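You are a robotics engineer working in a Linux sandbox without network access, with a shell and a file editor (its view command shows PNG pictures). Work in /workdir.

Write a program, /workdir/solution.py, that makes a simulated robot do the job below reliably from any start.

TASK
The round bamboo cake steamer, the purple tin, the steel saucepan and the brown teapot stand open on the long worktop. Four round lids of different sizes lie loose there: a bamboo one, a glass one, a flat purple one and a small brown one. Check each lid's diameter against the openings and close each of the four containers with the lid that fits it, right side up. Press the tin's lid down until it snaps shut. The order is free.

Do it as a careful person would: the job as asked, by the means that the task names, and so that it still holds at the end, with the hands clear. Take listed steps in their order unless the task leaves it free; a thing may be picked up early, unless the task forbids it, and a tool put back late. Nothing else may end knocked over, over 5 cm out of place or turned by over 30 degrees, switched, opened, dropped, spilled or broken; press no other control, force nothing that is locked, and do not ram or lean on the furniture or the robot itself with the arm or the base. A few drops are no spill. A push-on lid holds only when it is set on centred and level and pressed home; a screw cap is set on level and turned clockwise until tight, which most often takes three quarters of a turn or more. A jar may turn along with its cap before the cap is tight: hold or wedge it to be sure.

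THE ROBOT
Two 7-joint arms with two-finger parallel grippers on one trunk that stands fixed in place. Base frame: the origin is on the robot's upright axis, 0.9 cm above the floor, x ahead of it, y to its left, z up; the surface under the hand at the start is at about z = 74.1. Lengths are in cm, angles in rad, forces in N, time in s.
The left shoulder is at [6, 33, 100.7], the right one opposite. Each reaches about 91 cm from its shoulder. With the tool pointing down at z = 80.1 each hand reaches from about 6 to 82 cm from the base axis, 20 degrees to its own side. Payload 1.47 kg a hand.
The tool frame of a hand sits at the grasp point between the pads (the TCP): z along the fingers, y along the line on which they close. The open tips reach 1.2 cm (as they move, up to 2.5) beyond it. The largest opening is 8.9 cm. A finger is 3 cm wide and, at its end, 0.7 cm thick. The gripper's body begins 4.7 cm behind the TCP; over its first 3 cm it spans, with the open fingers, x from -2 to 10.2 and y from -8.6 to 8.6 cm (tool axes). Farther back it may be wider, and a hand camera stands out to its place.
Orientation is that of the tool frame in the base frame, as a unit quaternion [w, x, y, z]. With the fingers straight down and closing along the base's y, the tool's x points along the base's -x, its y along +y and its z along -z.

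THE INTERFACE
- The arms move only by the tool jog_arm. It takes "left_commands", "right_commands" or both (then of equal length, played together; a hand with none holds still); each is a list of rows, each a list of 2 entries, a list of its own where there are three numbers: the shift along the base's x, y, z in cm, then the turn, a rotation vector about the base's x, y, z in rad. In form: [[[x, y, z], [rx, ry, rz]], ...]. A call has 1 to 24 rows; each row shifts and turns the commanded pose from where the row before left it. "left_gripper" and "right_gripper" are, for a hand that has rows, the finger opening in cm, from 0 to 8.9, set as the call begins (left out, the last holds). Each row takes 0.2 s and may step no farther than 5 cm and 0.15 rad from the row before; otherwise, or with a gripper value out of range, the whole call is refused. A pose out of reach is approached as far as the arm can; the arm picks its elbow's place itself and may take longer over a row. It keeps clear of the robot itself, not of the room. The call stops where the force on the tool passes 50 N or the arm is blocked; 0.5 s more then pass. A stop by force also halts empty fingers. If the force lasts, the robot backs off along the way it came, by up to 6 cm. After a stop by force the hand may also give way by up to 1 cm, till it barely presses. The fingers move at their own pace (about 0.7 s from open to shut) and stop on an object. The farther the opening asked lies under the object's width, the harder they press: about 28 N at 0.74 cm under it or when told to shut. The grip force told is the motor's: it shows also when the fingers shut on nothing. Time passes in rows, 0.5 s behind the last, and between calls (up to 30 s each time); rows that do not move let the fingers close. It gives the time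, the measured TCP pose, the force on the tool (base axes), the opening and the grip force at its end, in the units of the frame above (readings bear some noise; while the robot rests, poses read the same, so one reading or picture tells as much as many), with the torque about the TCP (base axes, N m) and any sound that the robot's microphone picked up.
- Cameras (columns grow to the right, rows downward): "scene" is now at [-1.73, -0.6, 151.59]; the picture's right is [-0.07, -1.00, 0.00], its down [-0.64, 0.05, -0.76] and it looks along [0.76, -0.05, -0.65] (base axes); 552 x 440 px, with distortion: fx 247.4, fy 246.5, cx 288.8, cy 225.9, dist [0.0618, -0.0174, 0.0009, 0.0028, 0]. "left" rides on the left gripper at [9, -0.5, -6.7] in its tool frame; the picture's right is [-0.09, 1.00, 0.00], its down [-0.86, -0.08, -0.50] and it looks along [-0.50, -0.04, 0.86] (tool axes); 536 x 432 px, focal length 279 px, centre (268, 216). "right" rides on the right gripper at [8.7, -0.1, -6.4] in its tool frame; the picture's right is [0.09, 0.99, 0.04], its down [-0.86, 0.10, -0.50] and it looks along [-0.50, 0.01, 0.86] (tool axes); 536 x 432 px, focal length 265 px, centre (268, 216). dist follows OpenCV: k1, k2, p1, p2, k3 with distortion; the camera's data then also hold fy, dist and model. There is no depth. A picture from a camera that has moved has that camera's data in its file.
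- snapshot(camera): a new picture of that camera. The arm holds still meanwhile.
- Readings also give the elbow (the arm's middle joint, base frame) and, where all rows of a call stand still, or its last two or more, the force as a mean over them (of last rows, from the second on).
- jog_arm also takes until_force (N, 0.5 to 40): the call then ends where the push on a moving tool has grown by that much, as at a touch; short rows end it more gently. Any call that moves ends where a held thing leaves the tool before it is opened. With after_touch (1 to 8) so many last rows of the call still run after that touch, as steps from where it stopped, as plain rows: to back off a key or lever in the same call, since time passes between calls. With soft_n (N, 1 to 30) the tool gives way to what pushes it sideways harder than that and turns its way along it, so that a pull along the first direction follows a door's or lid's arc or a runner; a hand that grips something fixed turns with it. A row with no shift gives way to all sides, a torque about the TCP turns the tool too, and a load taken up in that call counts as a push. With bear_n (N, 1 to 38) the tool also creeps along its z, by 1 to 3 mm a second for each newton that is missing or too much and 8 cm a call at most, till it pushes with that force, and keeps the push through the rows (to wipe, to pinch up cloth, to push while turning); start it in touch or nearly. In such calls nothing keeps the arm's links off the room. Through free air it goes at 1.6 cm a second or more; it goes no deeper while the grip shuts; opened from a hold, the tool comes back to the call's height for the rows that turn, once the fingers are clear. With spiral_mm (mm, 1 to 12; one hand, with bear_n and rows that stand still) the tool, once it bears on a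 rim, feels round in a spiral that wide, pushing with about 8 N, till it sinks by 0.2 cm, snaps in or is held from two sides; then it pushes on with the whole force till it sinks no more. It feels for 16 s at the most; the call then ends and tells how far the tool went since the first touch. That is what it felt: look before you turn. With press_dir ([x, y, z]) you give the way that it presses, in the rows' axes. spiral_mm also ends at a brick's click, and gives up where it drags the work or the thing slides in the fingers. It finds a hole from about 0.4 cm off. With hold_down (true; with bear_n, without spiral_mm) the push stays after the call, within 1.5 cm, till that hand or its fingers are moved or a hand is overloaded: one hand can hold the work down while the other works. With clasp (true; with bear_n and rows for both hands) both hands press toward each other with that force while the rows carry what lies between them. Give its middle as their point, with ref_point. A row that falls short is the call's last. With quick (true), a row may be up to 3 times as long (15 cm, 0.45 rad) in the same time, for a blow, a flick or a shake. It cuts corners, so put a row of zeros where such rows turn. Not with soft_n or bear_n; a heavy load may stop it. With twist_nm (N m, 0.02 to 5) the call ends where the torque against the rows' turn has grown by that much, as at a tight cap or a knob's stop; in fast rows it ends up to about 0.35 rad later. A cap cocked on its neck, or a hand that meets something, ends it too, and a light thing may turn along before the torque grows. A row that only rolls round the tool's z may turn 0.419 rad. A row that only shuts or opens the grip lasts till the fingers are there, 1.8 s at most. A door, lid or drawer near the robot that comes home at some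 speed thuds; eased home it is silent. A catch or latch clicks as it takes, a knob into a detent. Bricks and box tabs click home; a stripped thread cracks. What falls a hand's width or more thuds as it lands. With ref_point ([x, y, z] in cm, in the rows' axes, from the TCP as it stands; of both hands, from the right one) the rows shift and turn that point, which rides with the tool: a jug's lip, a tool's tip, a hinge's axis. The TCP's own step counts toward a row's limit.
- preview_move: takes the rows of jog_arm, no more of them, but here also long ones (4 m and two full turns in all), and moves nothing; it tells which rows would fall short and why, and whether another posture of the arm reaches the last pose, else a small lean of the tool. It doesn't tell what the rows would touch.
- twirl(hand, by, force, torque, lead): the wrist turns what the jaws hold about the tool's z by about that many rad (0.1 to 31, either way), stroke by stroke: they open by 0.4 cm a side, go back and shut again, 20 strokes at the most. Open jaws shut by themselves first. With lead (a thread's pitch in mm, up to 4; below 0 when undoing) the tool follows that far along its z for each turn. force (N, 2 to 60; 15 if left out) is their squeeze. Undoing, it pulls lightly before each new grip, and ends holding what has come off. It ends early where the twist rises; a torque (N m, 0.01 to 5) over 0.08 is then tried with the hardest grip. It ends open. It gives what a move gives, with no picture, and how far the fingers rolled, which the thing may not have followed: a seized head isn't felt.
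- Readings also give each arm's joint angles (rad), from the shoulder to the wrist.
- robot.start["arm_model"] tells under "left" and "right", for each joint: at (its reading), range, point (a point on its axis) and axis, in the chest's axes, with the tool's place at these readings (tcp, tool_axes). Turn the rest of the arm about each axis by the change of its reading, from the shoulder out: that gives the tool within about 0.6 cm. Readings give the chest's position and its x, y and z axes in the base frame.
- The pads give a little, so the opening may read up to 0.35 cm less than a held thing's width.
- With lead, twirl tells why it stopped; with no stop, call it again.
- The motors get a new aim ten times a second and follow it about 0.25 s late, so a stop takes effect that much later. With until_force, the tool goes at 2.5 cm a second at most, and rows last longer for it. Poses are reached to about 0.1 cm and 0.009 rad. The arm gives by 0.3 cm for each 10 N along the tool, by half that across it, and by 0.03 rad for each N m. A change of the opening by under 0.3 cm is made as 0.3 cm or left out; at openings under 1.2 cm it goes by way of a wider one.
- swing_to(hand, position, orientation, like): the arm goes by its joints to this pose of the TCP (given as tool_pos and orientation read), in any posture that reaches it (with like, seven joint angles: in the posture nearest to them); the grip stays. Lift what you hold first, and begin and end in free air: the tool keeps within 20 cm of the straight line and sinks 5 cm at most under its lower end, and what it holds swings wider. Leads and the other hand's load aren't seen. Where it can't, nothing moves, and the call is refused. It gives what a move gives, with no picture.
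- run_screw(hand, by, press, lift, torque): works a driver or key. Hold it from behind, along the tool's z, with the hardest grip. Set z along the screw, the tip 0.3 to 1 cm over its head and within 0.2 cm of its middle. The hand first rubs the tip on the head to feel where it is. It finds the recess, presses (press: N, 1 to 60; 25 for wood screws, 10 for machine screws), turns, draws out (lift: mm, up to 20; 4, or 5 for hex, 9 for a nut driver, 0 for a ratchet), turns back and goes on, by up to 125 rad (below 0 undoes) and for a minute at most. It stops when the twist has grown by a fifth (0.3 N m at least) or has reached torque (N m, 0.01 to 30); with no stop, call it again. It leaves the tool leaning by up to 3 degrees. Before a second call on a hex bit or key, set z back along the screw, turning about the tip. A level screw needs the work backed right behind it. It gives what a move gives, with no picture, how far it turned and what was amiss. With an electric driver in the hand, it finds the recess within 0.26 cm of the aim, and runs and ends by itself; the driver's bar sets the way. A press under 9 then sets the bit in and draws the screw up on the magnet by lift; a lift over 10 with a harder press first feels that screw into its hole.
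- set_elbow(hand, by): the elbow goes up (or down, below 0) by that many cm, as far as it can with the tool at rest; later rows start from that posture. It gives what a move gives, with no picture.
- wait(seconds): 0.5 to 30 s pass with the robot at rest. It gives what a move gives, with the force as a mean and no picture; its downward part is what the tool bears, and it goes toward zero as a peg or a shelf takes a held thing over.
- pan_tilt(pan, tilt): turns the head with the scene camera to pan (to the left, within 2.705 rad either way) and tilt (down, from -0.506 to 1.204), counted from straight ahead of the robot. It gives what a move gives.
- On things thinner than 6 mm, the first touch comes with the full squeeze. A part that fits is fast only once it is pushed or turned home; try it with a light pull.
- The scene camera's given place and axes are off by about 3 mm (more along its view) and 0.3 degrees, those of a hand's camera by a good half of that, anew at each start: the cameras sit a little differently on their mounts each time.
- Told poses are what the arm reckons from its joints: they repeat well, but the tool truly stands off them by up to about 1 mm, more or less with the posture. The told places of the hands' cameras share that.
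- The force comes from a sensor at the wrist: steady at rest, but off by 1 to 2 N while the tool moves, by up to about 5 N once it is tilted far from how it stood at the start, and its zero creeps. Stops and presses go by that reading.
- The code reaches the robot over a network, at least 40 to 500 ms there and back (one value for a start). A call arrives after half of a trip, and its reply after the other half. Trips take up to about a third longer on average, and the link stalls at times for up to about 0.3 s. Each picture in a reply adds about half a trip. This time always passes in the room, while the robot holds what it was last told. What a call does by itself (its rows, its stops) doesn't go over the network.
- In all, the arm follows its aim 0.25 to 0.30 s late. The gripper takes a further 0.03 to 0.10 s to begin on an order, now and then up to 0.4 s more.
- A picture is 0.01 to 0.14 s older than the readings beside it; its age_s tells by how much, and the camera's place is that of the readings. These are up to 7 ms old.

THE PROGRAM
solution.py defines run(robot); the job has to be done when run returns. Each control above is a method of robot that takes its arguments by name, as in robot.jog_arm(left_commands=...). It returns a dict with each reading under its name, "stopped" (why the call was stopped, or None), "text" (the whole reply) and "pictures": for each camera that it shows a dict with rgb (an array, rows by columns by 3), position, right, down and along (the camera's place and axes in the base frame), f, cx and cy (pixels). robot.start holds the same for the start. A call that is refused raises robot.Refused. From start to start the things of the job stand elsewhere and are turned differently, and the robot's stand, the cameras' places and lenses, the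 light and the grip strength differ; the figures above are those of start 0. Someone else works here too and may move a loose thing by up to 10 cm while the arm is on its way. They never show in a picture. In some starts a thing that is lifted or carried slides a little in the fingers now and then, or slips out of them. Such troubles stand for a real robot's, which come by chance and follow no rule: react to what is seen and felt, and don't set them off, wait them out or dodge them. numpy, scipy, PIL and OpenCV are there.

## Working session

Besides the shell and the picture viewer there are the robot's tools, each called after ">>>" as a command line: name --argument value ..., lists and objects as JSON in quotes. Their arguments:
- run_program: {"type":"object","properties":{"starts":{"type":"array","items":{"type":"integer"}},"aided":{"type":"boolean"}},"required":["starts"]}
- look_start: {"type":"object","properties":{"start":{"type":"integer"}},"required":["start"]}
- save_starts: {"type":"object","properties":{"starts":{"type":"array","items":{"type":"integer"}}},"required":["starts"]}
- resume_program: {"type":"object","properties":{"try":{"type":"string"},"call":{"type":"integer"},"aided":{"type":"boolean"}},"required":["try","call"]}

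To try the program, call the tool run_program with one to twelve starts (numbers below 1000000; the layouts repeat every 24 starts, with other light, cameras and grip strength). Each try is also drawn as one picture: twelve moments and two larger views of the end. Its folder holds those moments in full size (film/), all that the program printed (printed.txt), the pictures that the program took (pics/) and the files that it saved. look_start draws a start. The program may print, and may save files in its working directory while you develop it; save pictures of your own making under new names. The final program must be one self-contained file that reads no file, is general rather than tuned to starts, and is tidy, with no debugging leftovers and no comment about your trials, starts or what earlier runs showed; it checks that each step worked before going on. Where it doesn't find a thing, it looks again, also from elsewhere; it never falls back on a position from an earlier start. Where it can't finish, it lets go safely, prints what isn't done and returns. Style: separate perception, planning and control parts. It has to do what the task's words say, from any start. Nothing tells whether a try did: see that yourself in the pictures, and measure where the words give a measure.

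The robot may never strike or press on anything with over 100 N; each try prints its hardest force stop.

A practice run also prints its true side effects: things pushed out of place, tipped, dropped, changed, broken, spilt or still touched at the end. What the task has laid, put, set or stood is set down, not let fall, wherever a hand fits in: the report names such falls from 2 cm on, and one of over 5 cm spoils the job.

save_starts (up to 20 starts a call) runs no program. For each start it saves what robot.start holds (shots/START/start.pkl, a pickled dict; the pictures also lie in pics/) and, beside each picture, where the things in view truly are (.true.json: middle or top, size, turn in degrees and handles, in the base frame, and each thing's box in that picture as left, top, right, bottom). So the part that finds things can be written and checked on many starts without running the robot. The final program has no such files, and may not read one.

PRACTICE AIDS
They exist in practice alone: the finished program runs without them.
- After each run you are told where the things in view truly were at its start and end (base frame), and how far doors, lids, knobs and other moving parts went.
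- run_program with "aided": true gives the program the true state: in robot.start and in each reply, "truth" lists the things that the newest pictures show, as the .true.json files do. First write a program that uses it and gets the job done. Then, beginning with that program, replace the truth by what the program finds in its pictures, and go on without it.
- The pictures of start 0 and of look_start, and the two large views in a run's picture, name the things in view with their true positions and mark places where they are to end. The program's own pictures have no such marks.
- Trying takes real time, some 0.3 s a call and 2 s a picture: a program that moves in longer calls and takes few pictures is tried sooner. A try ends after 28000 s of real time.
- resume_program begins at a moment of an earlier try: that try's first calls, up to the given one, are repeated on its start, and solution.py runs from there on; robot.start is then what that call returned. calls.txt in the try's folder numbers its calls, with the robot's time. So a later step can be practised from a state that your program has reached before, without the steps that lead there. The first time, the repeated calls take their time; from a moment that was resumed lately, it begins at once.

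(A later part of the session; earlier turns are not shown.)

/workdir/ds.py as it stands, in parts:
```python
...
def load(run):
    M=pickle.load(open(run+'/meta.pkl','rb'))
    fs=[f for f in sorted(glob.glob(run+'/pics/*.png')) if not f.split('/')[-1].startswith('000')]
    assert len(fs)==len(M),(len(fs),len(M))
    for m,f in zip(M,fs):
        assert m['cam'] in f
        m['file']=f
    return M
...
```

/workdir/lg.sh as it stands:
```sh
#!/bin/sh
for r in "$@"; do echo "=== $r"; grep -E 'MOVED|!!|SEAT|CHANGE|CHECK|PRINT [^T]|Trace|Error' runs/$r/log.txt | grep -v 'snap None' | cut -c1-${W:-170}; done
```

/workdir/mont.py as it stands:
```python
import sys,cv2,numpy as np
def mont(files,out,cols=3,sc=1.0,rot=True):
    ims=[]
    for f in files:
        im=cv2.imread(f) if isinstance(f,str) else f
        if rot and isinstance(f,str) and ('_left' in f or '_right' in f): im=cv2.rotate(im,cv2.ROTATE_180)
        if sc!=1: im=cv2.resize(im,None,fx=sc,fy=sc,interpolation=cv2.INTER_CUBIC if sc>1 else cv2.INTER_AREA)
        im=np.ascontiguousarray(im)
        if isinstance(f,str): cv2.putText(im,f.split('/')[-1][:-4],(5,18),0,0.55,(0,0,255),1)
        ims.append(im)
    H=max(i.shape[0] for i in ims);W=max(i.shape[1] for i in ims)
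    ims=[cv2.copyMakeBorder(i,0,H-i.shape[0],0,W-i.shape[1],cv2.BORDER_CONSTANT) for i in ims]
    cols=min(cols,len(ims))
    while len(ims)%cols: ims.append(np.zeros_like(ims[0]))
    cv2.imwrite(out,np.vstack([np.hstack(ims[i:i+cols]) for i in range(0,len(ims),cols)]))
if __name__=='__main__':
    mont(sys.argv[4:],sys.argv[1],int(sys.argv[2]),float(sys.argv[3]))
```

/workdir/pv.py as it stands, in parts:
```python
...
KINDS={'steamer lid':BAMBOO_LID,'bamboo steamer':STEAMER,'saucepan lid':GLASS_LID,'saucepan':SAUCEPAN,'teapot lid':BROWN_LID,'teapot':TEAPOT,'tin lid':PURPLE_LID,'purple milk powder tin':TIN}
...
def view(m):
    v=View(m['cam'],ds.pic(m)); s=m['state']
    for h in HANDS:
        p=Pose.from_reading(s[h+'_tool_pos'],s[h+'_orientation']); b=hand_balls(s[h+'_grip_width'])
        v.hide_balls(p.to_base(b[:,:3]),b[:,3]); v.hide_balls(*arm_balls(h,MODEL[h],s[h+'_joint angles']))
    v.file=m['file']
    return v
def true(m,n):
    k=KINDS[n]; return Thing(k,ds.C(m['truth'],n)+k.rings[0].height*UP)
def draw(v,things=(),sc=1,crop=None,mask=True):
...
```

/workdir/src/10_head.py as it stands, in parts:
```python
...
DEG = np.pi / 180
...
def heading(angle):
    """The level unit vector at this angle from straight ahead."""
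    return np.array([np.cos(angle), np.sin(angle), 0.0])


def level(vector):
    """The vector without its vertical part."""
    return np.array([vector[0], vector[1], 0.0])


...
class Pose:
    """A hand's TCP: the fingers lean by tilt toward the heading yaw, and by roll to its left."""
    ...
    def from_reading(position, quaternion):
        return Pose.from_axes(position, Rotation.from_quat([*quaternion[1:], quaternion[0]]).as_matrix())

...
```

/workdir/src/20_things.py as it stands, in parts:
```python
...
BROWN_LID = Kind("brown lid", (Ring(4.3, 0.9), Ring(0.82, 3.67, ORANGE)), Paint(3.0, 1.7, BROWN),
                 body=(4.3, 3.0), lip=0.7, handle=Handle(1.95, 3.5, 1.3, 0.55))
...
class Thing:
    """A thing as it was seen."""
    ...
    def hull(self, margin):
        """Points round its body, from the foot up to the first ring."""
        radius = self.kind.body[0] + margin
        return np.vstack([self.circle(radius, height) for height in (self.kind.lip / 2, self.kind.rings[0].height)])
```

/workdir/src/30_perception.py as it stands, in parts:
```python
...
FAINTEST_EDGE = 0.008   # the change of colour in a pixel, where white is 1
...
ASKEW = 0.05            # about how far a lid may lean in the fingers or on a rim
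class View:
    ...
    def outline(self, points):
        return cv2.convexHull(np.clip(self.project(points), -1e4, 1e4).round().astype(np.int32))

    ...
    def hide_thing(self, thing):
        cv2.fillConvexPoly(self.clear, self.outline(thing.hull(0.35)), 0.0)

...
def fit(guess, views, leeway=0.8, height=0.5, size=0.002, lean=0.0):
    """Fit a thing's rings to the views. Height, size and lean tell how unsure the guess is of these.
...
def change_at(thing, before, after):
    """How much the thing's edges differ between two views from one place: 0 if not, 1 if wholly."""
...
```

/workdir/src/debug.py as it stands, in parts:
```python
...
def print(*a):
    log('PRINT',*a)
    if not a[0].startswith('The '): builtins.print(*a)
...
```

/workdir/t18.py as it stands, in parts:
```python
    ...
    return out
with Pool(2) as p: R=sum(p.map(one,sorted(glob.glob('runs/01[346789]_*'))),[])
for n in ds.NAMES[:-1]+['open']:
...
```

>>> run_program --starts '[1,4,5,6,10,26]' --aided true

```text
start 1: the program ran to its end; ended at 283 s after 220 calls; force stops 0; side effects: none; picture: runs/017_start1/film.png
truly, at the start (base frame, cm): steamer lid middle [51.7, 23.7, 77.0], turned -12.0 degrees; bamboo steamer middle [72.7, 14.0, 78.0], turned -76.0 degrees; purple milk powder tin middle [74.3, -9.7, 82.8], turned -75.0 degrees; teapot lid middle [58.6, -4.8, 76.4], turned -95.0 degrees; teapot middle [43.6, -37.7, 80.3], turned -27.0 degrees; saucepan lid middle [46.4, -17.8, 77.3], turned -95.0 degrees; saucepan middle [78.0, -30.9, 79.3], turned -3.0 degrees; tin lid middle [46.4, 4.3, 75.0], turned -95.0 degrees
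truly, at the end (base frame, cm): steamer lid middle [72.7, 14.0, 83.3], turned -16.0 degrees; bamboo steamer middle [72.7, 14.0, 78.0], turned -76.0 degrees; purple milk powder tin middle [74.2, -9.6, 82.8], turned -75.0 degrees; teapot lid middle [44.0, -37.9, 87.3], turned -131.0 degrees; teapot middle [43.6, -37.7, 80.3], turned -27.0 degrees; saucepan lid middle [69.6, -30.5, 85.9], turned -113.0 degrees; saucepan middle [78.0, -30.9, 79.3], turned -3.0 degrees; spray bottle trigger middle [77.8, 46.7, 96.9], turned to -0.0 degrees (shut 0.0, open 20.0); measuring jug middle [56.8, -62.4, 81.6], turned -120.0 degrees; tin lid middle [74.2, -9.6, 90.9], turned -97.0 degrees
truly, parts that move: spray bottle trigger turns from 0 (shut) to 20 (open) degrees: -0 at the start, -0 to -0 on the way, -0 at the end; top drawer slides from 0 (shut) to 380 (open) mm: 0 at the start, 0 to 0 on the way, 0 at the end; dish soap pump slides from 0 (shut) to 13 (open) mm: -0 at the start, -0 to -0 on the way, -0 at the end; middle drawer slides from 0 (shut) to 380 (open) mm: 0 at the start, 0 to 0 on the way, 0 at the end; right sink cupboard door turns from 0 (shut) to 88 (open) degrees: 0 at the start, 0 to 0 on the way, 0 at the end; rice cooker heat dial turns from 210 (shut) to 0 (open) degrees: 210 at the start, 210 to 210 on the way, 210 at the end; dial turns from 0 (shut) to 355 (open) degrees: 0 at the start, 0 to 0 on the way, 0 at the end; food cupboard door turns from 0 (shut) to 88 (open) degrees: 0 at the start, 0 to 0 on the way, 0 at the end
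All four containers are closed.

start 4: the program ran to its end; ended at 300 s after 218 calls; force stops 0; side effects: none; picture: runs/017_start4/film.png
truly, at the start (base frame, cm): steamer lid middle [51.4, 32.4, 78.5], turned 10.0 degrees; bamboo steamer middle [74.9, 16.3, 79.5], turned -97.0 degrees; purple milk powder tin middle [76.7, -5.1, 84.4], turned -93.0 degrees; teapot lid middle [64.6, -1.2, 78.0], turned 77.0 degrees; teapot middle [49.0, -35.9, 81.9], turned -77.0 degrees; saucepan lid middle [50.1, -15.8, 78.9], turned -93.0 degrees; saucepan middle [83.3, -24.9, 80.9], turned -16.0 degrees; tin lid middle [49.2, 6.3, 76.6], turned -93.0 degrees
truly, at the end (base frame, cm): steamer lid middle [75.0, 16.1, 84.9], turned -14.0 degrees; bamboo steamer middle [74.9, 16.3, 79.5], turned -97.0 degrees; purple milk powder tin middle [76.6, -5.1, 84.4], turned -93.0 degrees; teapot lid middle [49.2, -36.2, 88.9], turned 29.0 degrees; teapot middle [49.0, -35.9, 81.9], turned -77.0 degrees; saucepan lid middle [75.3, -22.7, 87.5], turned -106.0 degrees; saucepan middle [83.3, -24.9, 80.9], turned -16.0 degrees; measuring jug middle [59.7, -55.2, 83.2], turned -59.0 degrees
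truly, parts that move: top drawer slides from 0 (shut) to 380 (open) mm: 0 at the start, 0 to 0 on the way, 0 at the end; dish soap pump slides from 0 (shut) to 13 (open) mm: -0 at the start, -0 to -0 on the way, -0 at the end; spray bottle trigger turns from 0 (shut) to 20 (open) degrees: -0 at the start, -0 to -0 on the way, -0 at the end; right sink cupboard door turns from 0 (shut) to 88 (open) degrees: 0 at the start, 0 to 0 on the way, 0 at the end; middle drawer slides from 0 (shut) to 380 (open) mm: 0 at the start, 0 to 0 on the way, 0 at the end; rice cooker heat dial turns from 210 (shut) to 0 (open) degrees: 210 at the start, 210 to 210 on the way, 210 at the end; dial turns from 0 (shut) to 355 (open) degrees: 0 at the start, 0 to 0 on the way, 0 at the end; food cupboard door turns from 0 (shut) to 88 (open) degrees: 0 at the start, 0 to 0 on the way, 0 at the end
All four containers are closed.

start 5: the program ran to its end; ended at 585 s after 401 calls; force stops 0; side effects: none; picture: runs/017_start5/film.png
truly, at the start (base frame, cm): steamer lid middle [50.4, 27.6, 77.9], turned -91.0 degrees; bamboo steamer middle [74.5, 16.3, 78.9], turned -88.0 degrees; purple milk powder tin middle [74.6, -6.6, 83.7], turned 152.0 degrees; teapot lid middle [60.7, -1.7, 77.3], turned -91.0 degrees; teapot middle [49.5, -36.0, 81.2], turned -103.0 degrees; saucepan lid middle [49.4, -15.4, 78.2], turned -91.0 degrees; saucepan middle [82.5, -25.2, 80.2], turned -2.0 degrees; tin lid middle [47.9, 6.6, 75.9], turned -91.0 degrees
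truly, at the end (base frame, cm): steamer lid middle [74.4, 16.2, 84.2], turned -14.0 degrees; bamboo steamer middle [74.5, 16.3, 78.9], turned -88.0 degrees; purple milk powder tin middle [74.6, -6.6, 83.7], turned 152.0 degrees; teapot lid middle [49.6, -36.5, 88.2], turned -139.0 degrees; teapot middle [49.5, -36.0, 81.2], turned -104.0 degrees; saucepan lid middle [74.0, -25.0, 86.9], turned -90.0 degrees; saucepan middle [82.4, -25.2, 80.2], turned -1.0 degrees; measuring jug middle [58.1, -59.5, 82.6], turned -132.0 degrees
truly, parts that move: top drawer slides from 0 (shut) to 380 (open) mm: 0 at the start, 0 to 0 on the way, 0 at the end; dish soap pump slides from 0 (shut) to 13 (open) mm: -0 at the start, -0 to -0 on the way, -0 at the end; middle drawer slides from 0 (shut) to 380 (open) mm: 0 at the start, 0 to 0 on the way, 0 at the end; right sink cupboard door turns from 0 (shut) to 88 (open) degrees: 0 at the start, 0 to 0 on the way, 0 at the end; spray bottle trigger turns from 0 (shut) to 20 (open) degrees: -0 at the start, -0 to -0 on the way, -0 at the end; rice cooker heat dial turns from 210 (shut) to 0 (open) degrees: 210 at the start, 210 to 210 on the way, 210 at the end; dial turns from 0 (shut) to 355 (open) degrees: 0 at the start, 0 to 0 on the way, 0 at the end; food cupboard door turns from 0 (shut) to 88 (open) degrees: 0 at the start, 0 to 0 on the way, 0 at the end
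Closing the steamer, attempt 1: the bamboo lid has been moved.
Closing the teapot, attempt 1: the lid is not home in its seat.
Closing the teapot, attempt 3: the lid is not home in its seat.
All four containers are closed.

start 6: the program ran to its end; ended at 267 s after 223 calls; force stops 0; side effects: none; picture: runs/017_start6/film.png
truly, at the start (base frame, cm): steamer lid middle [46.3, 41.6, 78.3], turned 100.0 degrees; bamboo steamer middle [72.7, 23.0, 79.3], turned -77.0 degrees; purple milk powder tin middle [74.4, -1.2, 84.1], turned 5.0 degrees; teapot lid middle [61.1, 3.9, 77.7], turned -87.0 degrees; teapot middle [54.7, -29.8, 81.6], turned -101.0 degrees; saucepan lid middle [50.8, -10.6, 78.6], turned -87.0 degrees; saucepan middle [82.2, -18.5, 80.6], turned -5.0 degrees; tin lid middle [47.8, 11.3, 76.3], turned -87.0 degrees
truly, at the end (base frame, cm): steamer lid middle [72.7, 22.9, 84.6], turned 171.0 degrees; bamboo steamer middle [72.7, 23.0, 79.3], turned -77.0 degrees; purple milk powder tin middle [74.4, -1.2, 84.1], turned 5.0 degrees; teapot lid middle [54.8, -30.2, 88.6], turned -114.0 degrees; teapot middle [54.7, -29.8, 81.6], turned -101.0 degrees; saucepan lid middle [73.8, -17.9, 87.3], turned -102.0 degrees; saucepan middle [82.2, -18.5, 80.6], turned -5.0 degrees; measuring jug middle [62.6, -54.0, 83.0], turned -131.0 degrees; blunt wok scraper middle [71.4, 41.6, 76.7], turned -6.0 degrees
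truly, parts that move: dish soap pump slides from 0 (shut) to 13 (open) mm: -0 at the start, -0 to -0 on the way, -0 at the end; top drawer slides from 0 (shut) to 380 (open) mm: 0 at the start, 0 to 0 on the way, 0 at the end; right sink cupboard door turns from 0 (shut) to 88 (open) degrees: 0 at the start, 0 to 0 on the way, 0 at the end; rice cooker heat dial turns from 210 (shut) to 0 (open) degrees: 210 at the start, 210 to 210 on the way, 210 at the end; dial turns from 0 (shut) to 355 (open) degrees: 0 at the start, 0 to 0 on the way, 0 at the end; middle drawer slides from 0 (shut) to 380 (open) mm: 0 at the start, 0 to 0 on the way, 0 at the end; food cupboard door turns from 0 (shut) to 88 (open) degrees: 0 at the start, 0 to 0 on the way, 0 at the end
All four containers are closed.

start 10: the program ran to its end; ended at 754 s after 478 calls; force stops 0; side effects: none; picture: runs/017_start10/film.png
truly, at the start (base frame, cm): steamer lid middle [54.2, 35.5, 76.6], turned 123.0 degrees; bamboo steamer middle [79.5, 14.1, 77.6], turned -83.0 degrees; purple milk powder tin middle [78.2, -4.2, 82.5], turned -17.0 degrees; teapot lid middle [64.7, -3.8, 76.1], turned -94.0 degrees; teapot middle [46.2, -44.3, 80.0], turned -95.0 degrees; saucepan lid middle [52.8, -17.0, 77.0], turned -94.0 degrees; saucepan middle [85.4, -27.2, 78.9], turned -13.0 degrees; tin lid middle [52.2, 5.0, 74.7], turned -94.0 degrees
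truly, at the end (base frame, cm): steamer lid middle [79.6, 14.0, 83.0], turned 165.0 degrees; bamboo steamer middle [79.5, 14.1, 77.6], turned -83.0 degrees; purple milk powder tin middle [78.2, -4.2, 82.5], turned -17.0 degrees; teapot lid middle [46.2, -44.6, 87.0], turned -165.0 degrees; teapot middle [46.2, -44.3, 80.0], turned -97.0 degrees; saucepan lid middle [77.3, -25.3, 85.6], turned -106.0 degrees; saucepan middle [85.4, -27.2, 78.9], turned -13.0 degrees; spray bottle trigger middle [82.1, 46.7, 96.6], turned to -0.0 degrees (shut 0.0, open 20.0); measuring jug middle [63.3, -58.9, 81.3], turned -82.0 degrees
truly, parts that move: spray bottle trigger turns from 0 (shut) to 20 (open) degrees: -0 at the start, -0 to -0 on the way, -0 at the end; top drawer slides from 0 (shut) to 380 (open) mm: 0 at the start, 0 to 0 on the way, 0 at the end; right sink cupboard door turns from 0 (shut) to 88 (open) degrees: 0 at the start, 0 to 0 on the way, 0 at the end; rice cooker heat dial turns from 210 (shut) to 0 (open) degrees: 210 at the start, 210 to 210 on the way, 210 at the end; dial turns from 0 (shut) to 355 (open) degrees: 0 at the start, 0 to 0 on the way, 0 at the end; middle drawer slides from 0 (shut) to 380 (open) mm: 0 at the start, 0 to 0 on the way, 0 at the end; food cupboard door turns from 0 (shut) to 88 (open) degrees: 0 at the start, 0 to 0 on the way, 0 at the end
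Closing the tin, attempt 1: the teapot has been moved.
Closing the tin, attempt 2: the teapot has been moved.
Closing the tin, attempt 3: the teapot has been moved.
Closing the tin, attempt 4: the teapot has been moved.
Closing the tin, attempt 5: the teapot has been moved.
Closing the tin, attempt 6: the teapot has been moved.
Closing the tin, attempt 7: the teapot has been moved.
Closing the tin, attempt 8: the teapot has been moved.
Closing the tin, attempt 9: the teapot has been moved.
Closing the tin, attempt 10: the teapot has been moved.
Not done: closing the tin.

start 26: the program ran to its end; ended at 281 s after 219 calls; force stops 0; side effects: none; picture: runs/017_start26/film.png
truly, at the start (base frame, cm): steamer lid middle [51.5, 33.4, 78.1], turned -177.0 degrees; bamboo steamer middle [75.5, 28.2, 79.1], turned -68.0 degrees; purple milk powder tin middle [79.1, 10.3, 83.9], turned -92.0 degrees; teapot lid middle [66.0, 11.3, 77.5], turned -87.0 degrees; teapot middle [57.5, -23.0, 81.4], turned -79.0 degrees; saucepan lid middle [55.0, -6.4, 78.4], turned -86.0 degrees; saucepan middle [89.6, -14.4, 80.4], turned 5.0 degrees; tin lid middle [51.6, 15.5, 76.1], turned -86.0 degrees
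truly, at the end (base frame, cm): steamer lid middle [75.7, 28.0, 84.4], turned 176.0 degrees; bamboo steamer middle [75.5, 28.2, 79.1], turned -68.0 degrees; purple milk powder tin middle [79.2, 10.3, 83.9], turned -92.0 degrees; teapot lid middle [57.7, -23.2, 88.4], turned -127.0 degrees; teapot middle [57.6, -22.9, 81.4], turned -81.0 degrees; saucepan lid middle [81.2, -15.2, 87.1], turned -12.0 degrees; saucepan middle [89.6, -14.4, 80.4], turned 5.0 degrees; measuring jug middle [68.4, -45.2, 82.8], turned -32.0 degrees
truly, parts that move: top drawer slides from 0 (shut) to 380 (open) mm: 0 at the start, 0 to 0 on the way, 0 at the end; middle drawer slides from 0 (shut) to 380 (open) mm: -0 at the start, -0 to -0 on the way, -0 at the end; right sink cupboard door turns from 0 (shut) to 88 (open) degrees: 0 at the start, 0 to 0 on the way, 0 at the end; dish soap pump slides from 0 (shut) to 13 (open) mm: -0 at the start, -0 to -0 on the way, -0 at the end; rice cooker heat dial turns from 210 (shut) to 0 (open) degrees: 210 at the start, 210 to 210 on the way, 210 at the end; dial turns from 0 (shut) to 355 (open) degrees: 0 at the start, 0 to 0 on the way, 0 at the end; food cupboard door turns from 0 (shut) to 88 (open) degrees: 0 at the start, 0 to 0 on the way, 0 at the end
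All four containers are closed.
```

```bash
cd /workdir && ./lg.sh 017_start{1,4,5,6,26}; ./lg.sh 017_start10 | head -14
```

```text
=== 017_start1
  66.5 SEAT bamboo lid True believed [0.   0.02 0.03] true [-0.1  -0.1  10.13]
  73.5 CHECK bamboo lid True lean 0.1 dz -0.08 true [0.  0.  6.3] 0
 118.5 SEAT glass lid True believed [ 0.04 -0.    0.17] true [-0.03  0.04 12.22]
 125.4 CHECK glass lid True lean 0.2 dz 0.21 true [-0.03 -0.06  8.58] 0
 173.0 SEAT brown lid True believed [ 0.06 -0.03  0.04] true [ 0.04  0.08 14.72]
 179.4 CHECK brown lid True lean 1.4 dz 0.22 true [ 0.04 -0.02 10.92] 0
 246.5 SEAT purple lid True believed [ 0.   -0.04 -0.08] true [-0.1  0.1 19.9]
 257.8 CHECK purple lid True lean 1.0 dz -0.05 true [ 0.  0. 16.] 0
 282.2 PRINT All four containers are closed.
=== 017_start4
  70.0 SEAT bamboo lid True believed [ 0.04 -0.08  0.1 ] true [ 0.  0. 10.]
  77.3 CHECK bamboo lid True lean 0.8 dz 0.10 true [ 0.1  -0.2   6.33] 0
 127.6 SEAT glass lid True believed [0.02 0.04 0.04] true [-0.06 -0.07 12.38]
 135.0 CHECK glass lid True lean 0.2 dz 0.13 true [ 0.04 -0.17  8.58] 0
 186.9 SEAT brown lid True believed [ 0.07 -0.03 -0.16] true [ 0.01  0.19 14.78]
 193.8 CHECK brown lid True lean 0.2 dz -0.05 true [ 0.11  0.09 10.92] 0
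 262.3 SEAT purple lid True believed [ 0.04 -0.01  0.04] true [-0.1   0.   19.73]
 274.7 CHECK purple lid True lean 0.3 dz 0.04 true [ 0.  0. 16.] 0
 299.4 PRINT All four containers are closed.
=== 017_start5
  50.7 MOVED steamer lid [50.4, 27.6, 77.9] [56.1, 33.9, 77.9] tilt 0 yaw -91.0 -90.0 view_past_lid<expect_unmoved
  50.7   CHANGE bamboo lid #14 0.94 off 8.6
  50.7 PRINT Closing the steamer, attempt 1: the bamboo lid has been moved.
 112.9 SEAT bamboo lid True believed [ 0.    0.03 -0.02] true [ 0.  -0.1 10.1]
 120.5 CHECK bamboo lid True lean 0.4 dz -0.00 true [-0.1  -0.1   6.33] 0
 178.8 SEAT glass lid True believed [ 0.04 -0.    0.2 ] true [-0.12 -0.03 12.48]
 186.6 CHECK glass lid True lean 0.6 dz 0.13 true [-0.02 -0.03  8.68] 0
 240.5 SEAT brown lid True believed [ 0.02 -0.05 -0.41] true [ 0.09  0.09 15.02]
 249.8 SEAT brown lid True believed [0.02 0.01 0.12] true [ 0.09  0.09 15.12]
 255.6 MOVED teapot lid [49.9, -36.3, 88.7] [49.7, -36.4, 88.3] tilt 7 yaw -129.0 -129.0 is_seated<is_seated
 257.7 CHECK brown lid False lean 5.4 dz -0.08 true [ 0.29 -0.01 11.02] 7
 257.7 PRINT Closing the teapot, attempt 1: the lid is not home in its seat.
 302.9 MOVED teapot lid [49.7, -36.5, 92.2] [60.5, -1.9, 77.3] tilt 0 yaw -135.0 -104.0 survey<do
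 355.8 SEAT brown lid True believed [ 0.11 -0.03 -0.3 ] true [-0.01 -0.01 15.12]
 363.7 CHECK brown lid False lean 4.6 dz -0.06 true [ 0.19 -0.01 11.02] 6
 363.7 PRINT Closing the teapot, attempt 3: the lid is not home in its seat.
 436.6 SEAT purple lid True believed [0.04 0.03 0.05] true [ 0.    0.   19.77]
 449.6 CHECK purple lid True lean 0.2 dz -0.06 true [-0.1  0.  16. ] 0
 522.7 MOVED teapot lid [49.7, -36.4, 92.2] [60.4, -1.9, 77.3] tilt 0 yaw -137.0 -105.0 survey<do
 574.1 SEAT brown lid True believed [ 0.01 -0.   -0.3 ] true [ 0.1  -0.11 14.22]
 581.7 CHECK brown lid True lean 0.4 dz -0.27 true [ 0.2  -0.11 10.92] 0
 583.8 PRINT All four containers are closed.
=== 017_start6
  62.7 SEAT bamboo lid True believed [0.06 0.03 0.11] true [ 0.    0.   10.03]
  69.1 CHECK bamboo lid True lean 0.1 dz 0.15 true [ 0.   -0.1   6.33] 0
 116.0 SEAT glass lid True believed [0.05 0.01 0.26] true [-0.06 -0.17 12.35]
 122.2 CHECK glass lid True lean 1.0 dz 0.22 true [-0.06 -0.17  8.65] 0
 166.4 SEAT brown lid True believed [ 0.05 -0.01 -0.11] true [ 0.18 -0.11 14.82]
 172.3 CHECK brown lid True lean 0.7 dz -0.25 true [ 0.18 -0.01 10.92] 0
 230.7 SEAT purple lid True believed [ 0.09 -0.03  0.07] true [ 0.   0.  19.8]
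 241.6 CHECK purple lid True lean 0.6 dz -0.29 true [ 0.  0. 16.] 0
 266.5 PRINT All four containers are closed.
=== 017_start26
  66.8 SEAT bamboo lid True believed [ 0.06 -0.05 -0.01] true [ 0.1   0.   10.33]
  73.5 CHECK bamboo lid True lean 0.4 dz -0.06 true [ 0.2  -0.2   6.33] 0
 123.6 SEAT glass lid True believed [0.07 0.02 0.18] true [-0.05 -0.1  11.85]
 130.1 CHECK glass lid True lean 0.6 dz 0.21 true [-0.05 -0.1   8.65] 0
 177.3 SEAT brown lid True believed [0.03 0.04 0.1 ] true [ 0.02  0.19 15.02]
 183.9 CHECK brown lid True lean 1.8 dz -0.25 true [ 0.04  0.1  10.92] 0
 248.0 SEAT purple lid True believed [ 0.05 -0.   -0.03] true [ 0.1   0.1  19.83]
 259.6 CHECK purple lid True lean 1.1 dz 0.03 true [ 0.  0. 16.] 0
 280.0 PRINT All four containers are closed.
=== 017_start10
  72.0 SEAT bamboo lid True believed [ 0.1  -0.08  0.06] true [ 0.    0.   10.03]
  80.6 CHECK bamboo lid True lean 0.8 dz 0.10 true [ 0.1  -0.1   6.33] 0
 129.5 SEAT glass lid True believed [ 0.02 -0.02  0.05] true [ 0.06  0.08 12.42]
 136.9 CHECK glass lid True lean 0.5 dz 0.18 true [ 0.06 -0.02  8.62] 0
 188.9 SEAT brown lid True believed [0.06 0.09 0.16] true [ 0.03 -0.   14.68]
 196.0 CHECK brown lid True lean 0.4 dz 0.16 true [ 0.05  0.1  10.95] 0
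 225.5   CHANGE teapot #82 0.44 off 0.2
 225.5 PRINT Closing the tin, attempt 1: the teapot has been moved.
 269.4   CHANGE teapot #96 0.31 off 0.2
 282.9   CHANGE teapot #99 0.56 off 0.2
 282.9 PRINT Closing the tin, attempt 2: the teapot has been moved.
 326.0   CHANGE teapot #113 0.37 off 0.2
 339.4   CHANGE teapot #116 0.64 off 0.2
```

```bash
cd /workdir && awk '$1>=305 && $1<=364' runs/017_start5/log.txt | grep -v 'survey\|travel' | cut -c1-190; cat > t17.py <<'E'
from pv import *
ims=[]
M=ds.load('runs/017_start10')
ref=max(i for i in range(116) if M[i]['tag'].startswith('survey') and M[i]['cam']=='scene')
for i in (ref,116):
    m=M[i]; v=view(m); t=true(m,'teapot'); im=draw(v,[t],sc=3,crop=500); ims.append(im)
mont(ims,'v/a.png',2,1,rot=False)
E
OMP_NUM_THREADS=1 python t17.py
```

```text
 306.3   find teapot r #101 look_at<measure_rim d [ 0.1   0.04 -0.01] err [0.02 0.09 0.2 ] s 0.993 sup 1.00 cov 0.95 lean 0.0 tt 0 0.0s
 306.3   find teapot r #101 look_at<measure_rim d [-0.  0. -0.] err [0.02 0.09 0.2 ] s 0.993 sup 1.00 cov 0.95 lean 0.0 tt 0 0.0s
 310.6     . jog_a r [ 49.65 -36.31  94.16] ytr [-4.4 15.1  0.2] F [ 0.  -0.4  0.5] w 3.48 q [-0.  -0.2 -0.1  2.5 -0.   0.7  0. ] e [  4. -33. 130.]  measure_rim<put_on
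 310.6   find teapot r #103 look_at<measure_rim d [ 0.03  0.03 -0.01] err [0.05 0.12 0.19] s 0.993 sup 0.96 cov 0.59 lean 0.0 tt 0 0.0s
 310.6   find teapot rr #103 look_at<measure_rim d [-0.02 -0.02 -0.  ] err [0.04 0.1  0.18] s 0.993 sup 1.00 cov 0.95 lean 0.0 tt 0 0.0s
 316.0   find brown lid r #105 look_at<approach d [-0.06  0.2  -0.21] err [-0.18  0.01 -0.08] s 0.997 sup 0.93 cov 1.00 lean 0.0 tt 0 0.0s
 316.0   find brown lid r #105 look_at<approach d [-0.01 -0.   -0.05] err [-0.19  0.01 -0.13] s 0.996 sup 0.93 cov 1.00 lean 0.0 tt 0 0.0s
 323.4     . jog_a r [60.61 -1.76 86.29] ytr [29.5 14.9  0.1] F [-0.2 -0.6  0.2] w 3.48 q [ 0.3  0.5  0.2  1.8 -0.2  0.6  0.1] e [ 23. -26. 124.]  approach<pick_up
 323.4   find brown lid r #107 look_at<approach d [0.05 0.03 0.02] err [-0.14  0.03 -0.1 ] s 0.996 sup 0.88 cov 0.84 lean 0.0 tt 0 0.0s
 323.4   find brown lid rr #107 look_at<approach d [-0.03 -0.02 -0.05] err [-0.16  0.02 -0.15] s 0.998 sup 0.89 cov 1.00 lean 0.0 tt 0 0.0s
 326.9     . jog_a r [60.55 -1.82 82.22] ytr [29.5 14.9  0.1] F [-0.3 -0.7  0.2] w 3.48 q [ 0.3  0.6  0.2  1.8 -0.2  0.5  0.1] e [ 24. -26. 123.]  approach<pick_up
 326.9   find brown lid r #109 look_at<approach d [0.04 0.05 0.04] err [-0.12  0.07 -0.11] s 0.998 sup 0.74 cov 0.59 lean 0.0 tt 0 0.0s
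 326.9   find brown lid rrr #109 look_at<approach d [-0.04 -0.05 -0.06] err [-0.16  0.03 -0.17] s 0.999 sup 0.81 cov 1.00 lean 0.0 tt 0 0.0s
 330.9     . jog_a r [60.5  -1.63 79.99] ytr [29.9 15.  -0.4] F [-0.3 -0.7  0.8] w 3.48 q [ 0.4  0.6  0.2  1.8 -0.2  0.5  0.2] e [ 25. -25. 122.] TOUCH take<pick_up
 331.9     . jog_a r [60.51 -1.74 80.09] ytr [29.9 15.1 -0.5] F [-0.3 -0.6  0.1] w 3.48 q [ 0.3  0.6  0.2  1.8 -0.2  0.5  0.2] e [ 25. -25. 122.]  take<pick_up
 334.0     . jog_a r [60.58 -1.7  80.31] ytr [29.9 15.2 -0.2] F [-0.2 -0.5  3.3] w 1.92 q [ 0.3  0.6  0.2  1.8 -0.2  0.5  0.1] e [ 25. -25. 122.]  take<pick_up
 335.9     . jog_a r [60.52 -1.77 80.83] ytr [29.9 15.1 -0.5] F [-0.4 -0.6 -0.6] w 1.92 q [ 0.3  0.6  0.2  1.8 -0.2  0.5  0.1] e [ 25. -25. 123.]  pick_up
 338.1     . jog_a r [60.58 -1.62 84.24] ytr [29.9 15.1 -0.4] F [-0.2 -0.7 -0.4] w 1.92 q [ 0.3  0.5  0.2  1.8 -0.2  0.6  0.1] e [ 24. -26. 124.]  pick_up
 338.1   find brown lid r #111 check_hold<pick_up d [ 0.12  0.14 -0.14] err [-0.13  0.04 -0.28] s 0.999 sup 0.73 cov 0.50 lean 5.5 tt 0 0.0s
 340.0     . jog_a r [60.13 -1.78 84.19] ytr [29.9 20.4 -0.7] F [-0.5 -0.8 -0.3] w 1.92 q [ 0.3  0.5  0.2  1.9 -0.2  0.4  0.2] e [ 23. -26. 124.]  check_hold<pick_up
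 341.3     . jog_a r [60.14 -2.06 85.7 ] ytr [29.9 20.3 -0.7] F [-0.5 -0.6 -0.4] w 1.92 q [ 0.3  0.4  0.2  1.9 -0.2  0.4  0.1] e [ 22. -27. 125.]  
 343.4     . jog_a r [ 57.03 -11.54  95.76] ytr [20.5 20.5 -0.4] F [-0.3 -0.4 -0.2] w 1.92 q [ 0.2  0.1  0.2  2.1 -0.1  0.6  0.1] e [ 13. -30. 130.]  
 343.4   find brown lid r #112 check_hold<put_on d [-0.02  0.05  0.06] err [-0.01  0.03 -0.19] s 0.999 sup 0.69 cov 0.54 lean 0.9 tt 5 0.0s
 343.4   find brown lid r #112 check_hold<put_on d [-0.    0.05  0.01] err [ 0.    0.03 -0.24] s 0.999 sup 0.67 cov 0.54 lean 0.0 tt 5 0.0s
 347.2     . jog_a r [ 49.16 -36.3   95.75] ytr [-4.1 20.3 -0.8] F [-0.2 -0.3 -0.3] w 1.92 q [-0.  -0.3 -0.   2.5 -0.1  0.6  0. ] e [  1. -33. 130.]  
 348.5     . jog_a r [ 49.15 -36.27  95.37] ytr [-4.  20.8 -0.9] F [-0.2 -0.3 -0.2] w 1.92 q [-0.  -0.3 -0.   2.5 -0.1  0.6  0. ] e [  1. -33. 130.]  put_on
 348.5   find brown lid r #115 check_hold<set_into_seat d [-0.13 -0.    0.01] err [-0.04  0.13 -0.33] s 0.999 sup 0.64 cov 0.52 lean 1.5 tt 6 0.0s
 348.5   find brown lid r #115 check_hold<set_into_seat d [-0.11 -0.02 -0.03] err [-0.03  0.12 -0.36] s 0.999 sup 0.57 cov 0.45 lean 0.0 tt 6 0.0s
 351.2     . jog_a r [ 49.14 -36.28  93.15] ytr [-4.1 20.7 -0.9] F [-0.2 -0.3 -0.2] w 1.92 q [-0.  -0.3 -0.   2.6 -0.1  0.5  0. ] e [  3. -33. 130.]  set_into_seat
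 352.7     . jog_a r [ 49.27 -36.27  92.9 ] ytr [-4.1 20.7 -0.9] F [-0.3 -0.5 -0.3] w 1.92 q [-0.  -0.3 -0.   2.6 -0.1  0.5  0. ] e [  3. -33. 130.]  set_into_seat
 355.8     . jog_a r [ 49.34 -36.31  91.32] ytr [-4.1 20.7 -0.9] F [ 0.1 -0.7  0.7] w 1.92 q [-0.  -0.2 -0.   2.6 -0.1  0.4  0. ] e [  4. -33. 130.] TOUCH set_into_seat
 355.8 SEAT brown lid True believed [ 0.11 -0.03 -0.3 ] true [-0.01 -0.01 15.12]
 358.2     . jog_a r [ 49.34 -36.31  91.32] ytr [-4.  20.7 -0.8] F [-0.3 -0.3  0.6] w 3.51 q [-0.  -0.2 -0.   2.6 -0.1  0.4  0. ] e [  4. -33. 130.]  let_go<let_go
 363.7   find brown lid rr #118 is_seated<is_seated d [ 0.04 -0.02 -0.06] err [-0.    0.06 -0.07] s 0.999 sup 0.80 cov 1.00 lean 4.6 tt 6 0.0s
 363.7 CHECK brown lid False lean 4.6 dz -0.06 true [ 0.19 -0.01 11.02] 6
 363.7 PRINT Closing the teapot, attempt 3: the lid is not home in its seat.
```

View /workdir/v/a.png

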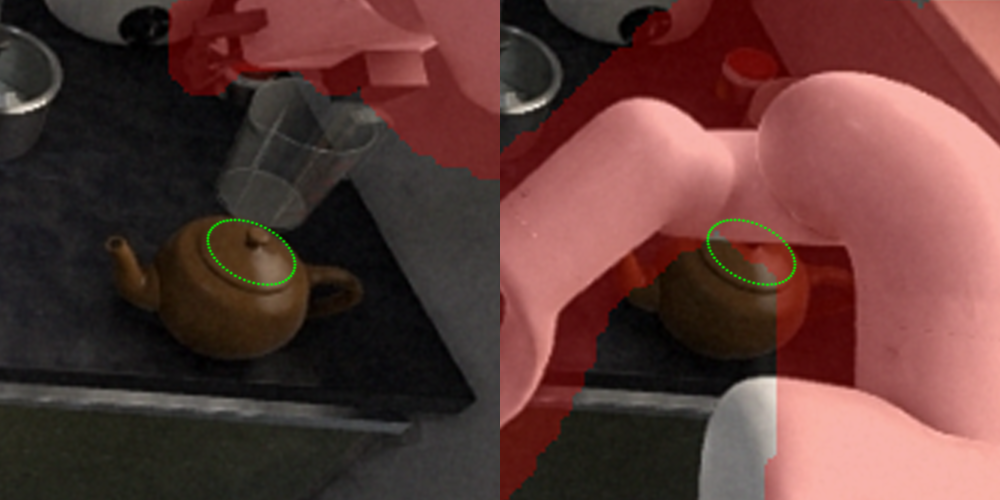

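```bash
cd /workdir && cat > t19.py <<'E'
from pv import *
import sys
K=BROWN_LID
variants={'now':K,'noknob':replace(K,rings=K.rings[:1])}
for run in sorted(glob.glob('runs/01[6789]_*')):
    for i,m in enumerate(ds.load(run)):
        if m['tag'].startswith('check_hold') and m['held'][0]=='teapot lid':
            v=view(m); s=m['state']; p=Pose.from_reading(s[m['cam']+'_tool_pos'],s[m['cam']+'_orientation']); out=[]
            for n,k in variants.items():
                f=fit(Thing(k,np.array(m['held'][1])),[v],0.8,0.5,0.002,ASKEW); l=level(f.lean)
                out+=[n,np.array([l@heading(p.yaw),l@heading(p.yaw+np.pi/2)])/DEG,'%.2f'%f.support,f.foot-true(m,'teapot lid').foot]
            print(run[5:],i,m['tag'][11:17],m['truth']['teapot lid']['tilt'],*out)
E
OMP_NUM_THREADS=1 python t19.py
```

```text
016_start0 64 pick_u 0 now [ 4.74 -0.6 ] 0.82 [ 0.03  0.18 -0.38] noknob [ 0.2  -0.21] 0.99 [ 0.01  0.18 -0.36]
016_start0 65 put_on 0 now [0.27 0.18] 0.92 [ 0.13  0.17 -0.35] noknob [0.27 0.17] 1.00 [ 0.13  0.17 -0.35]
016_start0 68 set_in 0 now [ 3.41 -0.26] 0.77 [ 0.2   0.12 -0.45] noknob [ 1.7  -0.02] 0.71 [ 0.17  0.13 -0.39]
016_start3 61 pick_u 0 now [0.87 0.7 ] 0.89 [ 0.1   0.   -0.37] noknob [0.87 0.7 ] 0.95 [ 0.1   0.   -0.37]
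016_start3 131 pick_u 0 now [0.59 0.73] 0.82 [ 0.08  0.01 -0.34] noknob [0.59 0.73] 0.87 [ 0.08  0.01 -0.34]
016_start3 132 put_on 0 now [ 0.36 -0.77] 0.94 [ 0.08 -0.13 -0.33] noknob [ 0.37 -0.78] 1.00 [ 0.08 -0.13 -0.33]
016_start3 135 set_in 0 now [ 0.58 -0.29] 0.84 [-0.02 -0.16 -0.4 ] noknob [ 0.58 -0.29] 0.89 [-0.02 -0.16 -0.4 ]
017_start1 61 pick_u 0 now [ 0.38 -0.31] 0.88 [-0.1   0.21 -0.18] noknob [ 0.38 -0.31] 0.94 [-0.1   0.21 -0.18]
017_start1 62 put_on 0 now [ 0.26 -0.57] 0.86 [-0.03  0.16 -0.26] noknob [ 0.26 -0.57] 0.92 [-0.03  0.16 -0.26]
017_start1 65 set_in 0 now [1.03 0.39] 0.64 [ 0.07  0.11 -0.3 ] noknob [1.01 0.39] 0.69 [ 0.07  0.11 -0.29]
017_start10 61 pick_u 0 now [ 0.21 -0.65] 0.82 [0.09 0.14 0.23] noknob [ 0.71 -0.51] 0.94 [0.09 0.15 0.2 ]
017_start10 62 put_on 1 now [ 0.47 -0.75] 0.93 [ 0.1  -0.05  0.19] noknob [ 0.47 -0.75] 0.97 [ 0.1  -0.06  0.19]
017_start10 65 set_in 0 now [0.44 0.02] 0.83 [ 0.09 -0.02  0.19] noknob [ 1.   -0.06] 0.86 [ 0.08 -0.02  0.17]
017_start26 61 pick_u 0 now [-1.22 -1.29] 0.70 [ 0.07 -0.04 -0.14] noknob [ 1.3  -0.09] 0.97 [ 0.08  0.   -0.22]
017_start26 62 put_on 0 now [-0.92 -1.39] 0.90 [ 0.05 -0.1  -0.13] noknob [ 0.7 -0.3] 1.00 [ 0.05 -0.08 -0.18]
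017_start26 65 set_in 1 now [1.42 1.62] 0.81 [ 0.1  -0.1  -0.28] noknob [1.45 1.54] 0.85 [ 0.1  -0.1  -0.29]
017_start4 61 pick_u 0 now [ 0.17 -0.31] 0.90 [ 0.27 -0.09  0.03] noknob [ 0.17 -0.31] 0.96 [ 0.27 -0.09  0.03]
017_start4 62 put_on 0 now [ 0.15 -0.26] 0.94 [ 0.21 -0.17  0.02] noknob [ 0.15 -0.26] 1.00 [ 0.21 -0.17  0.02]
017_start4 65 set_in 0 now [4.73 0.9 ] 0.83 [ 0.14 -0.21 -0.14] noknob [0.11 0.86] 0.85 [ 0.14 -0.21 -0.09]
017_start5 73 pick_u 0 now [ 0.82 -0.46] 0.88 [-0.17  0.06 -0.19] noknob [ 0.89 -0.55] 0.95 [-0.17  0.06 -0.19]
017_start5 74 put_on 0 now [ 4.61 -0.21] 0.71 [-0.16  0.06 -0.32] noknob [ 1.19 -0.11] 0.94 [-0.16  0.06 -0.22]
017_start5 77 set_in 1 now [3.75 0.67] 0.62 [-0.09  0.08 -0.52] noknob [-0.27  0.82] 0.80 [-0.06  0.09 -0.37]
017_start5 79 set_in 1 now [4.82 0.22] 0.68 [-0.09  0.06 -0.34] noknob [-0.1   0.67] 0.76 [-0.07  0.06 -0.27]
017_start5 93 pick_u 9 now [ 0.68 -0.36] 0.53 [-0.12  0.14 -0.34] noknob [-2.27  0.14] 0.68 [-0.08  0.14 -0.25]
017_start5 111 pick_u 0 now [ 5.52 -0.41] 0.73 [-0.14  0.04 -0.29] noknob [ 0.81 -0.31] 0.95 [-0.12  0.06 -0.2 ]
017_start5 112 put_on 5 now [0.9  0.25] 0.69 [-0.02  0.03 -0.2 ] noknob [-3.35  0.43] 0.85 [-0.02  0.03 -0.2 ]
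017_start5 115 set_in 6 now [1.14 0.97] 0.64 [-0.05  0.13 -0.34] noknob [-2.92  1.23] 0.88 [-0.05  0.13 -0.3 ]
017_start5 158 pick_u 8 now [ 1.1  -0.52] 0.46 [-0.11  0.16 -0.38] noknob [-2.27 -0.16] 0.68 [-0.07  0.15 -0.25]
017_start5 176 pick_u 0 now [ 0.99 -0.39] 0.87 [-0.1   0.05 -0.19] noknob [ 1.   -0.39] 0.92 [-0.1   0.05 -0.19]
017_start5 177 put_on 0 now [0.38 0.22] 0.88 [-0.13  0.06 -0.16] noknob [0.38 0.22] 0.94 [-0.13  0.06 -0.16]
017_start5 180 set_in 1 now [4.68 0.62] 0.76 [-0.18  0.16 -0.32] noknob [-0.42  1.04] 0.91 [-0.14  0.15 -0.26]
017_start6 61 pick_u 1 now [-0.13 -0.02] 0.88 [-0.03 -0.32 -0.4 ] noknob [-0.13 -0.02] 0.95 [-0.03 -0.32 -0.4 ]
017_start6 62 put_on 1 now [-1.08  0.31] 0.87 [-0.17 -0.35 -0.39] noknob [-1.08  0.31] 0.92 [-0.17 -0.35 -0.39]
017_start6 65 set_in 1 now [0.3  0.58] 0.77 [-0.3  -0.24 -0.52] noknob [0.31 0.67] 0.81 [-0.3  -0.24 -0.52]
```

```bash
cd /workdir && cat > t16.py <<'E'
from pv import *
from multiprocessing import Pool
def ch(thing,before,after):
    region = np.zeros_like(before.clear)
    cv2.fillConvexPoly(region, before.outline(thing.hull(1.0)), 1.0)
    in_view = region * cv2.erode(before.clear * after.clear, np.ones((3, 3))) > 0.9
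    if in_view.sum() <= 0.15 * region.sum(): return [0]*4
    old,new=(np.dstack(view.gradients)[in_view] for view in (before, after))
    o,n,d=(np.sum(x**2,axis=1) for x in (old,new,old-new)); e=FAINTEST_EDGE**2
    r=np.minimum(d/(o+n+6*e),1)
    return [change_at(thing,before,after),np.average(r,weights=o+1e-9),np.average(r,weights=np.minimum(o,100*e)+1e-9),np.average(r,weights=np.minimum(o,30*e)+1e-9)]
def one(run):
    rows=[]
    M=ds.load(run); ref=None
    for i,m in enumerate(M):
        if m['cam']!='scene': continue
        v=view(m)
        if m['tag'].startswith('survey'): ref=(m,v); continue
        if m['held']:
            k=KINDS[m['held'][0]]; v.hide_thing(Thing(k,np.array(m['held'][1]))); ref[1].hide_thing(true(ref[0],m['held'][0]))
        for n in KINDS:
            if n not in ref[0]['truth'] or (m['held'] and m['held'][0]==n): continue
            a,b=true(ref[0],n),true(m,n); d=np.linalg.norm(a.centre-b.centre)
            rows.append((d,np.array(ch(a,ref[1],v)),n,run[5:],i,m['tag']))
    # synthetic moves: compare survey views of one run with each other, shifted
    return rows
with Pool(2) as p: rows=sum(p.map(one,sorted(glob.glob('runs/01[346789]_*')+glob.glob('runs/02*'))),[])
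seen=set()
for r in rows:
    if r[0]>2 and r[1][0]>0.15 and sum(1 for s in seen if s[:2]==r[2:4])<2: seen.add(r[2:5]); print('%.1f'%r[0],*r[1:])
un=[r for r in rows if r[0]<0.1]; print(len(un),np.percentile([r[1] for r in un],[50,90,99,99.9,100],axis=0))
for r in sorted(un,key=lambda r:-r[1][2])[:8]: print(*r[1:])
E
OMP_NUM_THREADS=1 python t16.py
```

```text
9.3 [1.01 0.94 0.9  0.84] saucepan lid 014_start10 32 approach<pick_up
9.3 [0.98 0.96 0.9  0.85] saucepan lid 014_start10 34 approach<pick_up
7.2 [0.96 0.94 0.87 0.8 ] saucepan lid 014_start11 32 approach<pick_up
7.2 [1.06 0.96 0.9  0.86] saucepan lid 014_start11 34 approach<pick_up
5.6 [0.85 0.83 0.78 0.73] steamer lid 014_start3 8 approach<pick_up
5.6 [0.86 0.86 0.8  0.75] steamer lid 014_start3 10 approach<pick_up
5.7 [0.87 0.88 0.82 0.74] teapot lid 014_start4 54 approach<pick_up
5.7 [0.79 0.82 0.78 0.72] teapot lid 014_start4 56 approach<pick_up
6.0 [0.66 0.65 0.7  0.7 ] purple milk powder tin 014_start5 115 approach<pick_up
6.0 [0.77 0.74 0.74 0.69] purple milk powder tin 014_start5 117 approach<pick_up
8.5 [0.94 0.92 0.88 0.83] steamer lid 017_start5 14 view_past_lid<expect_unmoved
6824 [[0.01 0.01 0.02 0.03]
 [0.04 0.04 0.05 0.07]
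 [0.14 0.11 0.12 0.13]
 [0.6  0.23 0.2  0.21]
 [0.65 0.37 0.24 0.24]]
[0.23 0.22 0.24 0.24] bamboo steamer 014_start2 21 scene_view<lower_onto
[0.18 0.19 0.22 0.22] purple milk powder tin 014_start2 115 scene_view<lower_onto
[0.21 0.22 0.21 0.22] teapot lid 014_start2 22 scene_view<lower_onto
[0.21 0.21 0.21 0.22] teapot lid 014_start2 21 scene_view<lower_onto
[0.28 0.37 0.21 0.16] purple milk powder tin 014_start6 182 scene_view<lower_onto
[0.24 0.33 0.2  0.16] purple milk powder tin 014_start6 177 scene_view<lower_onto
[0.16 0.16 0.2  0.21] steamer lid 014_start2 116 scene_view<lower_onto
[0.17 0.17 0.2  0.2 ] saucepan 017_start10 44 view_past_lid<expect_unmoved
```

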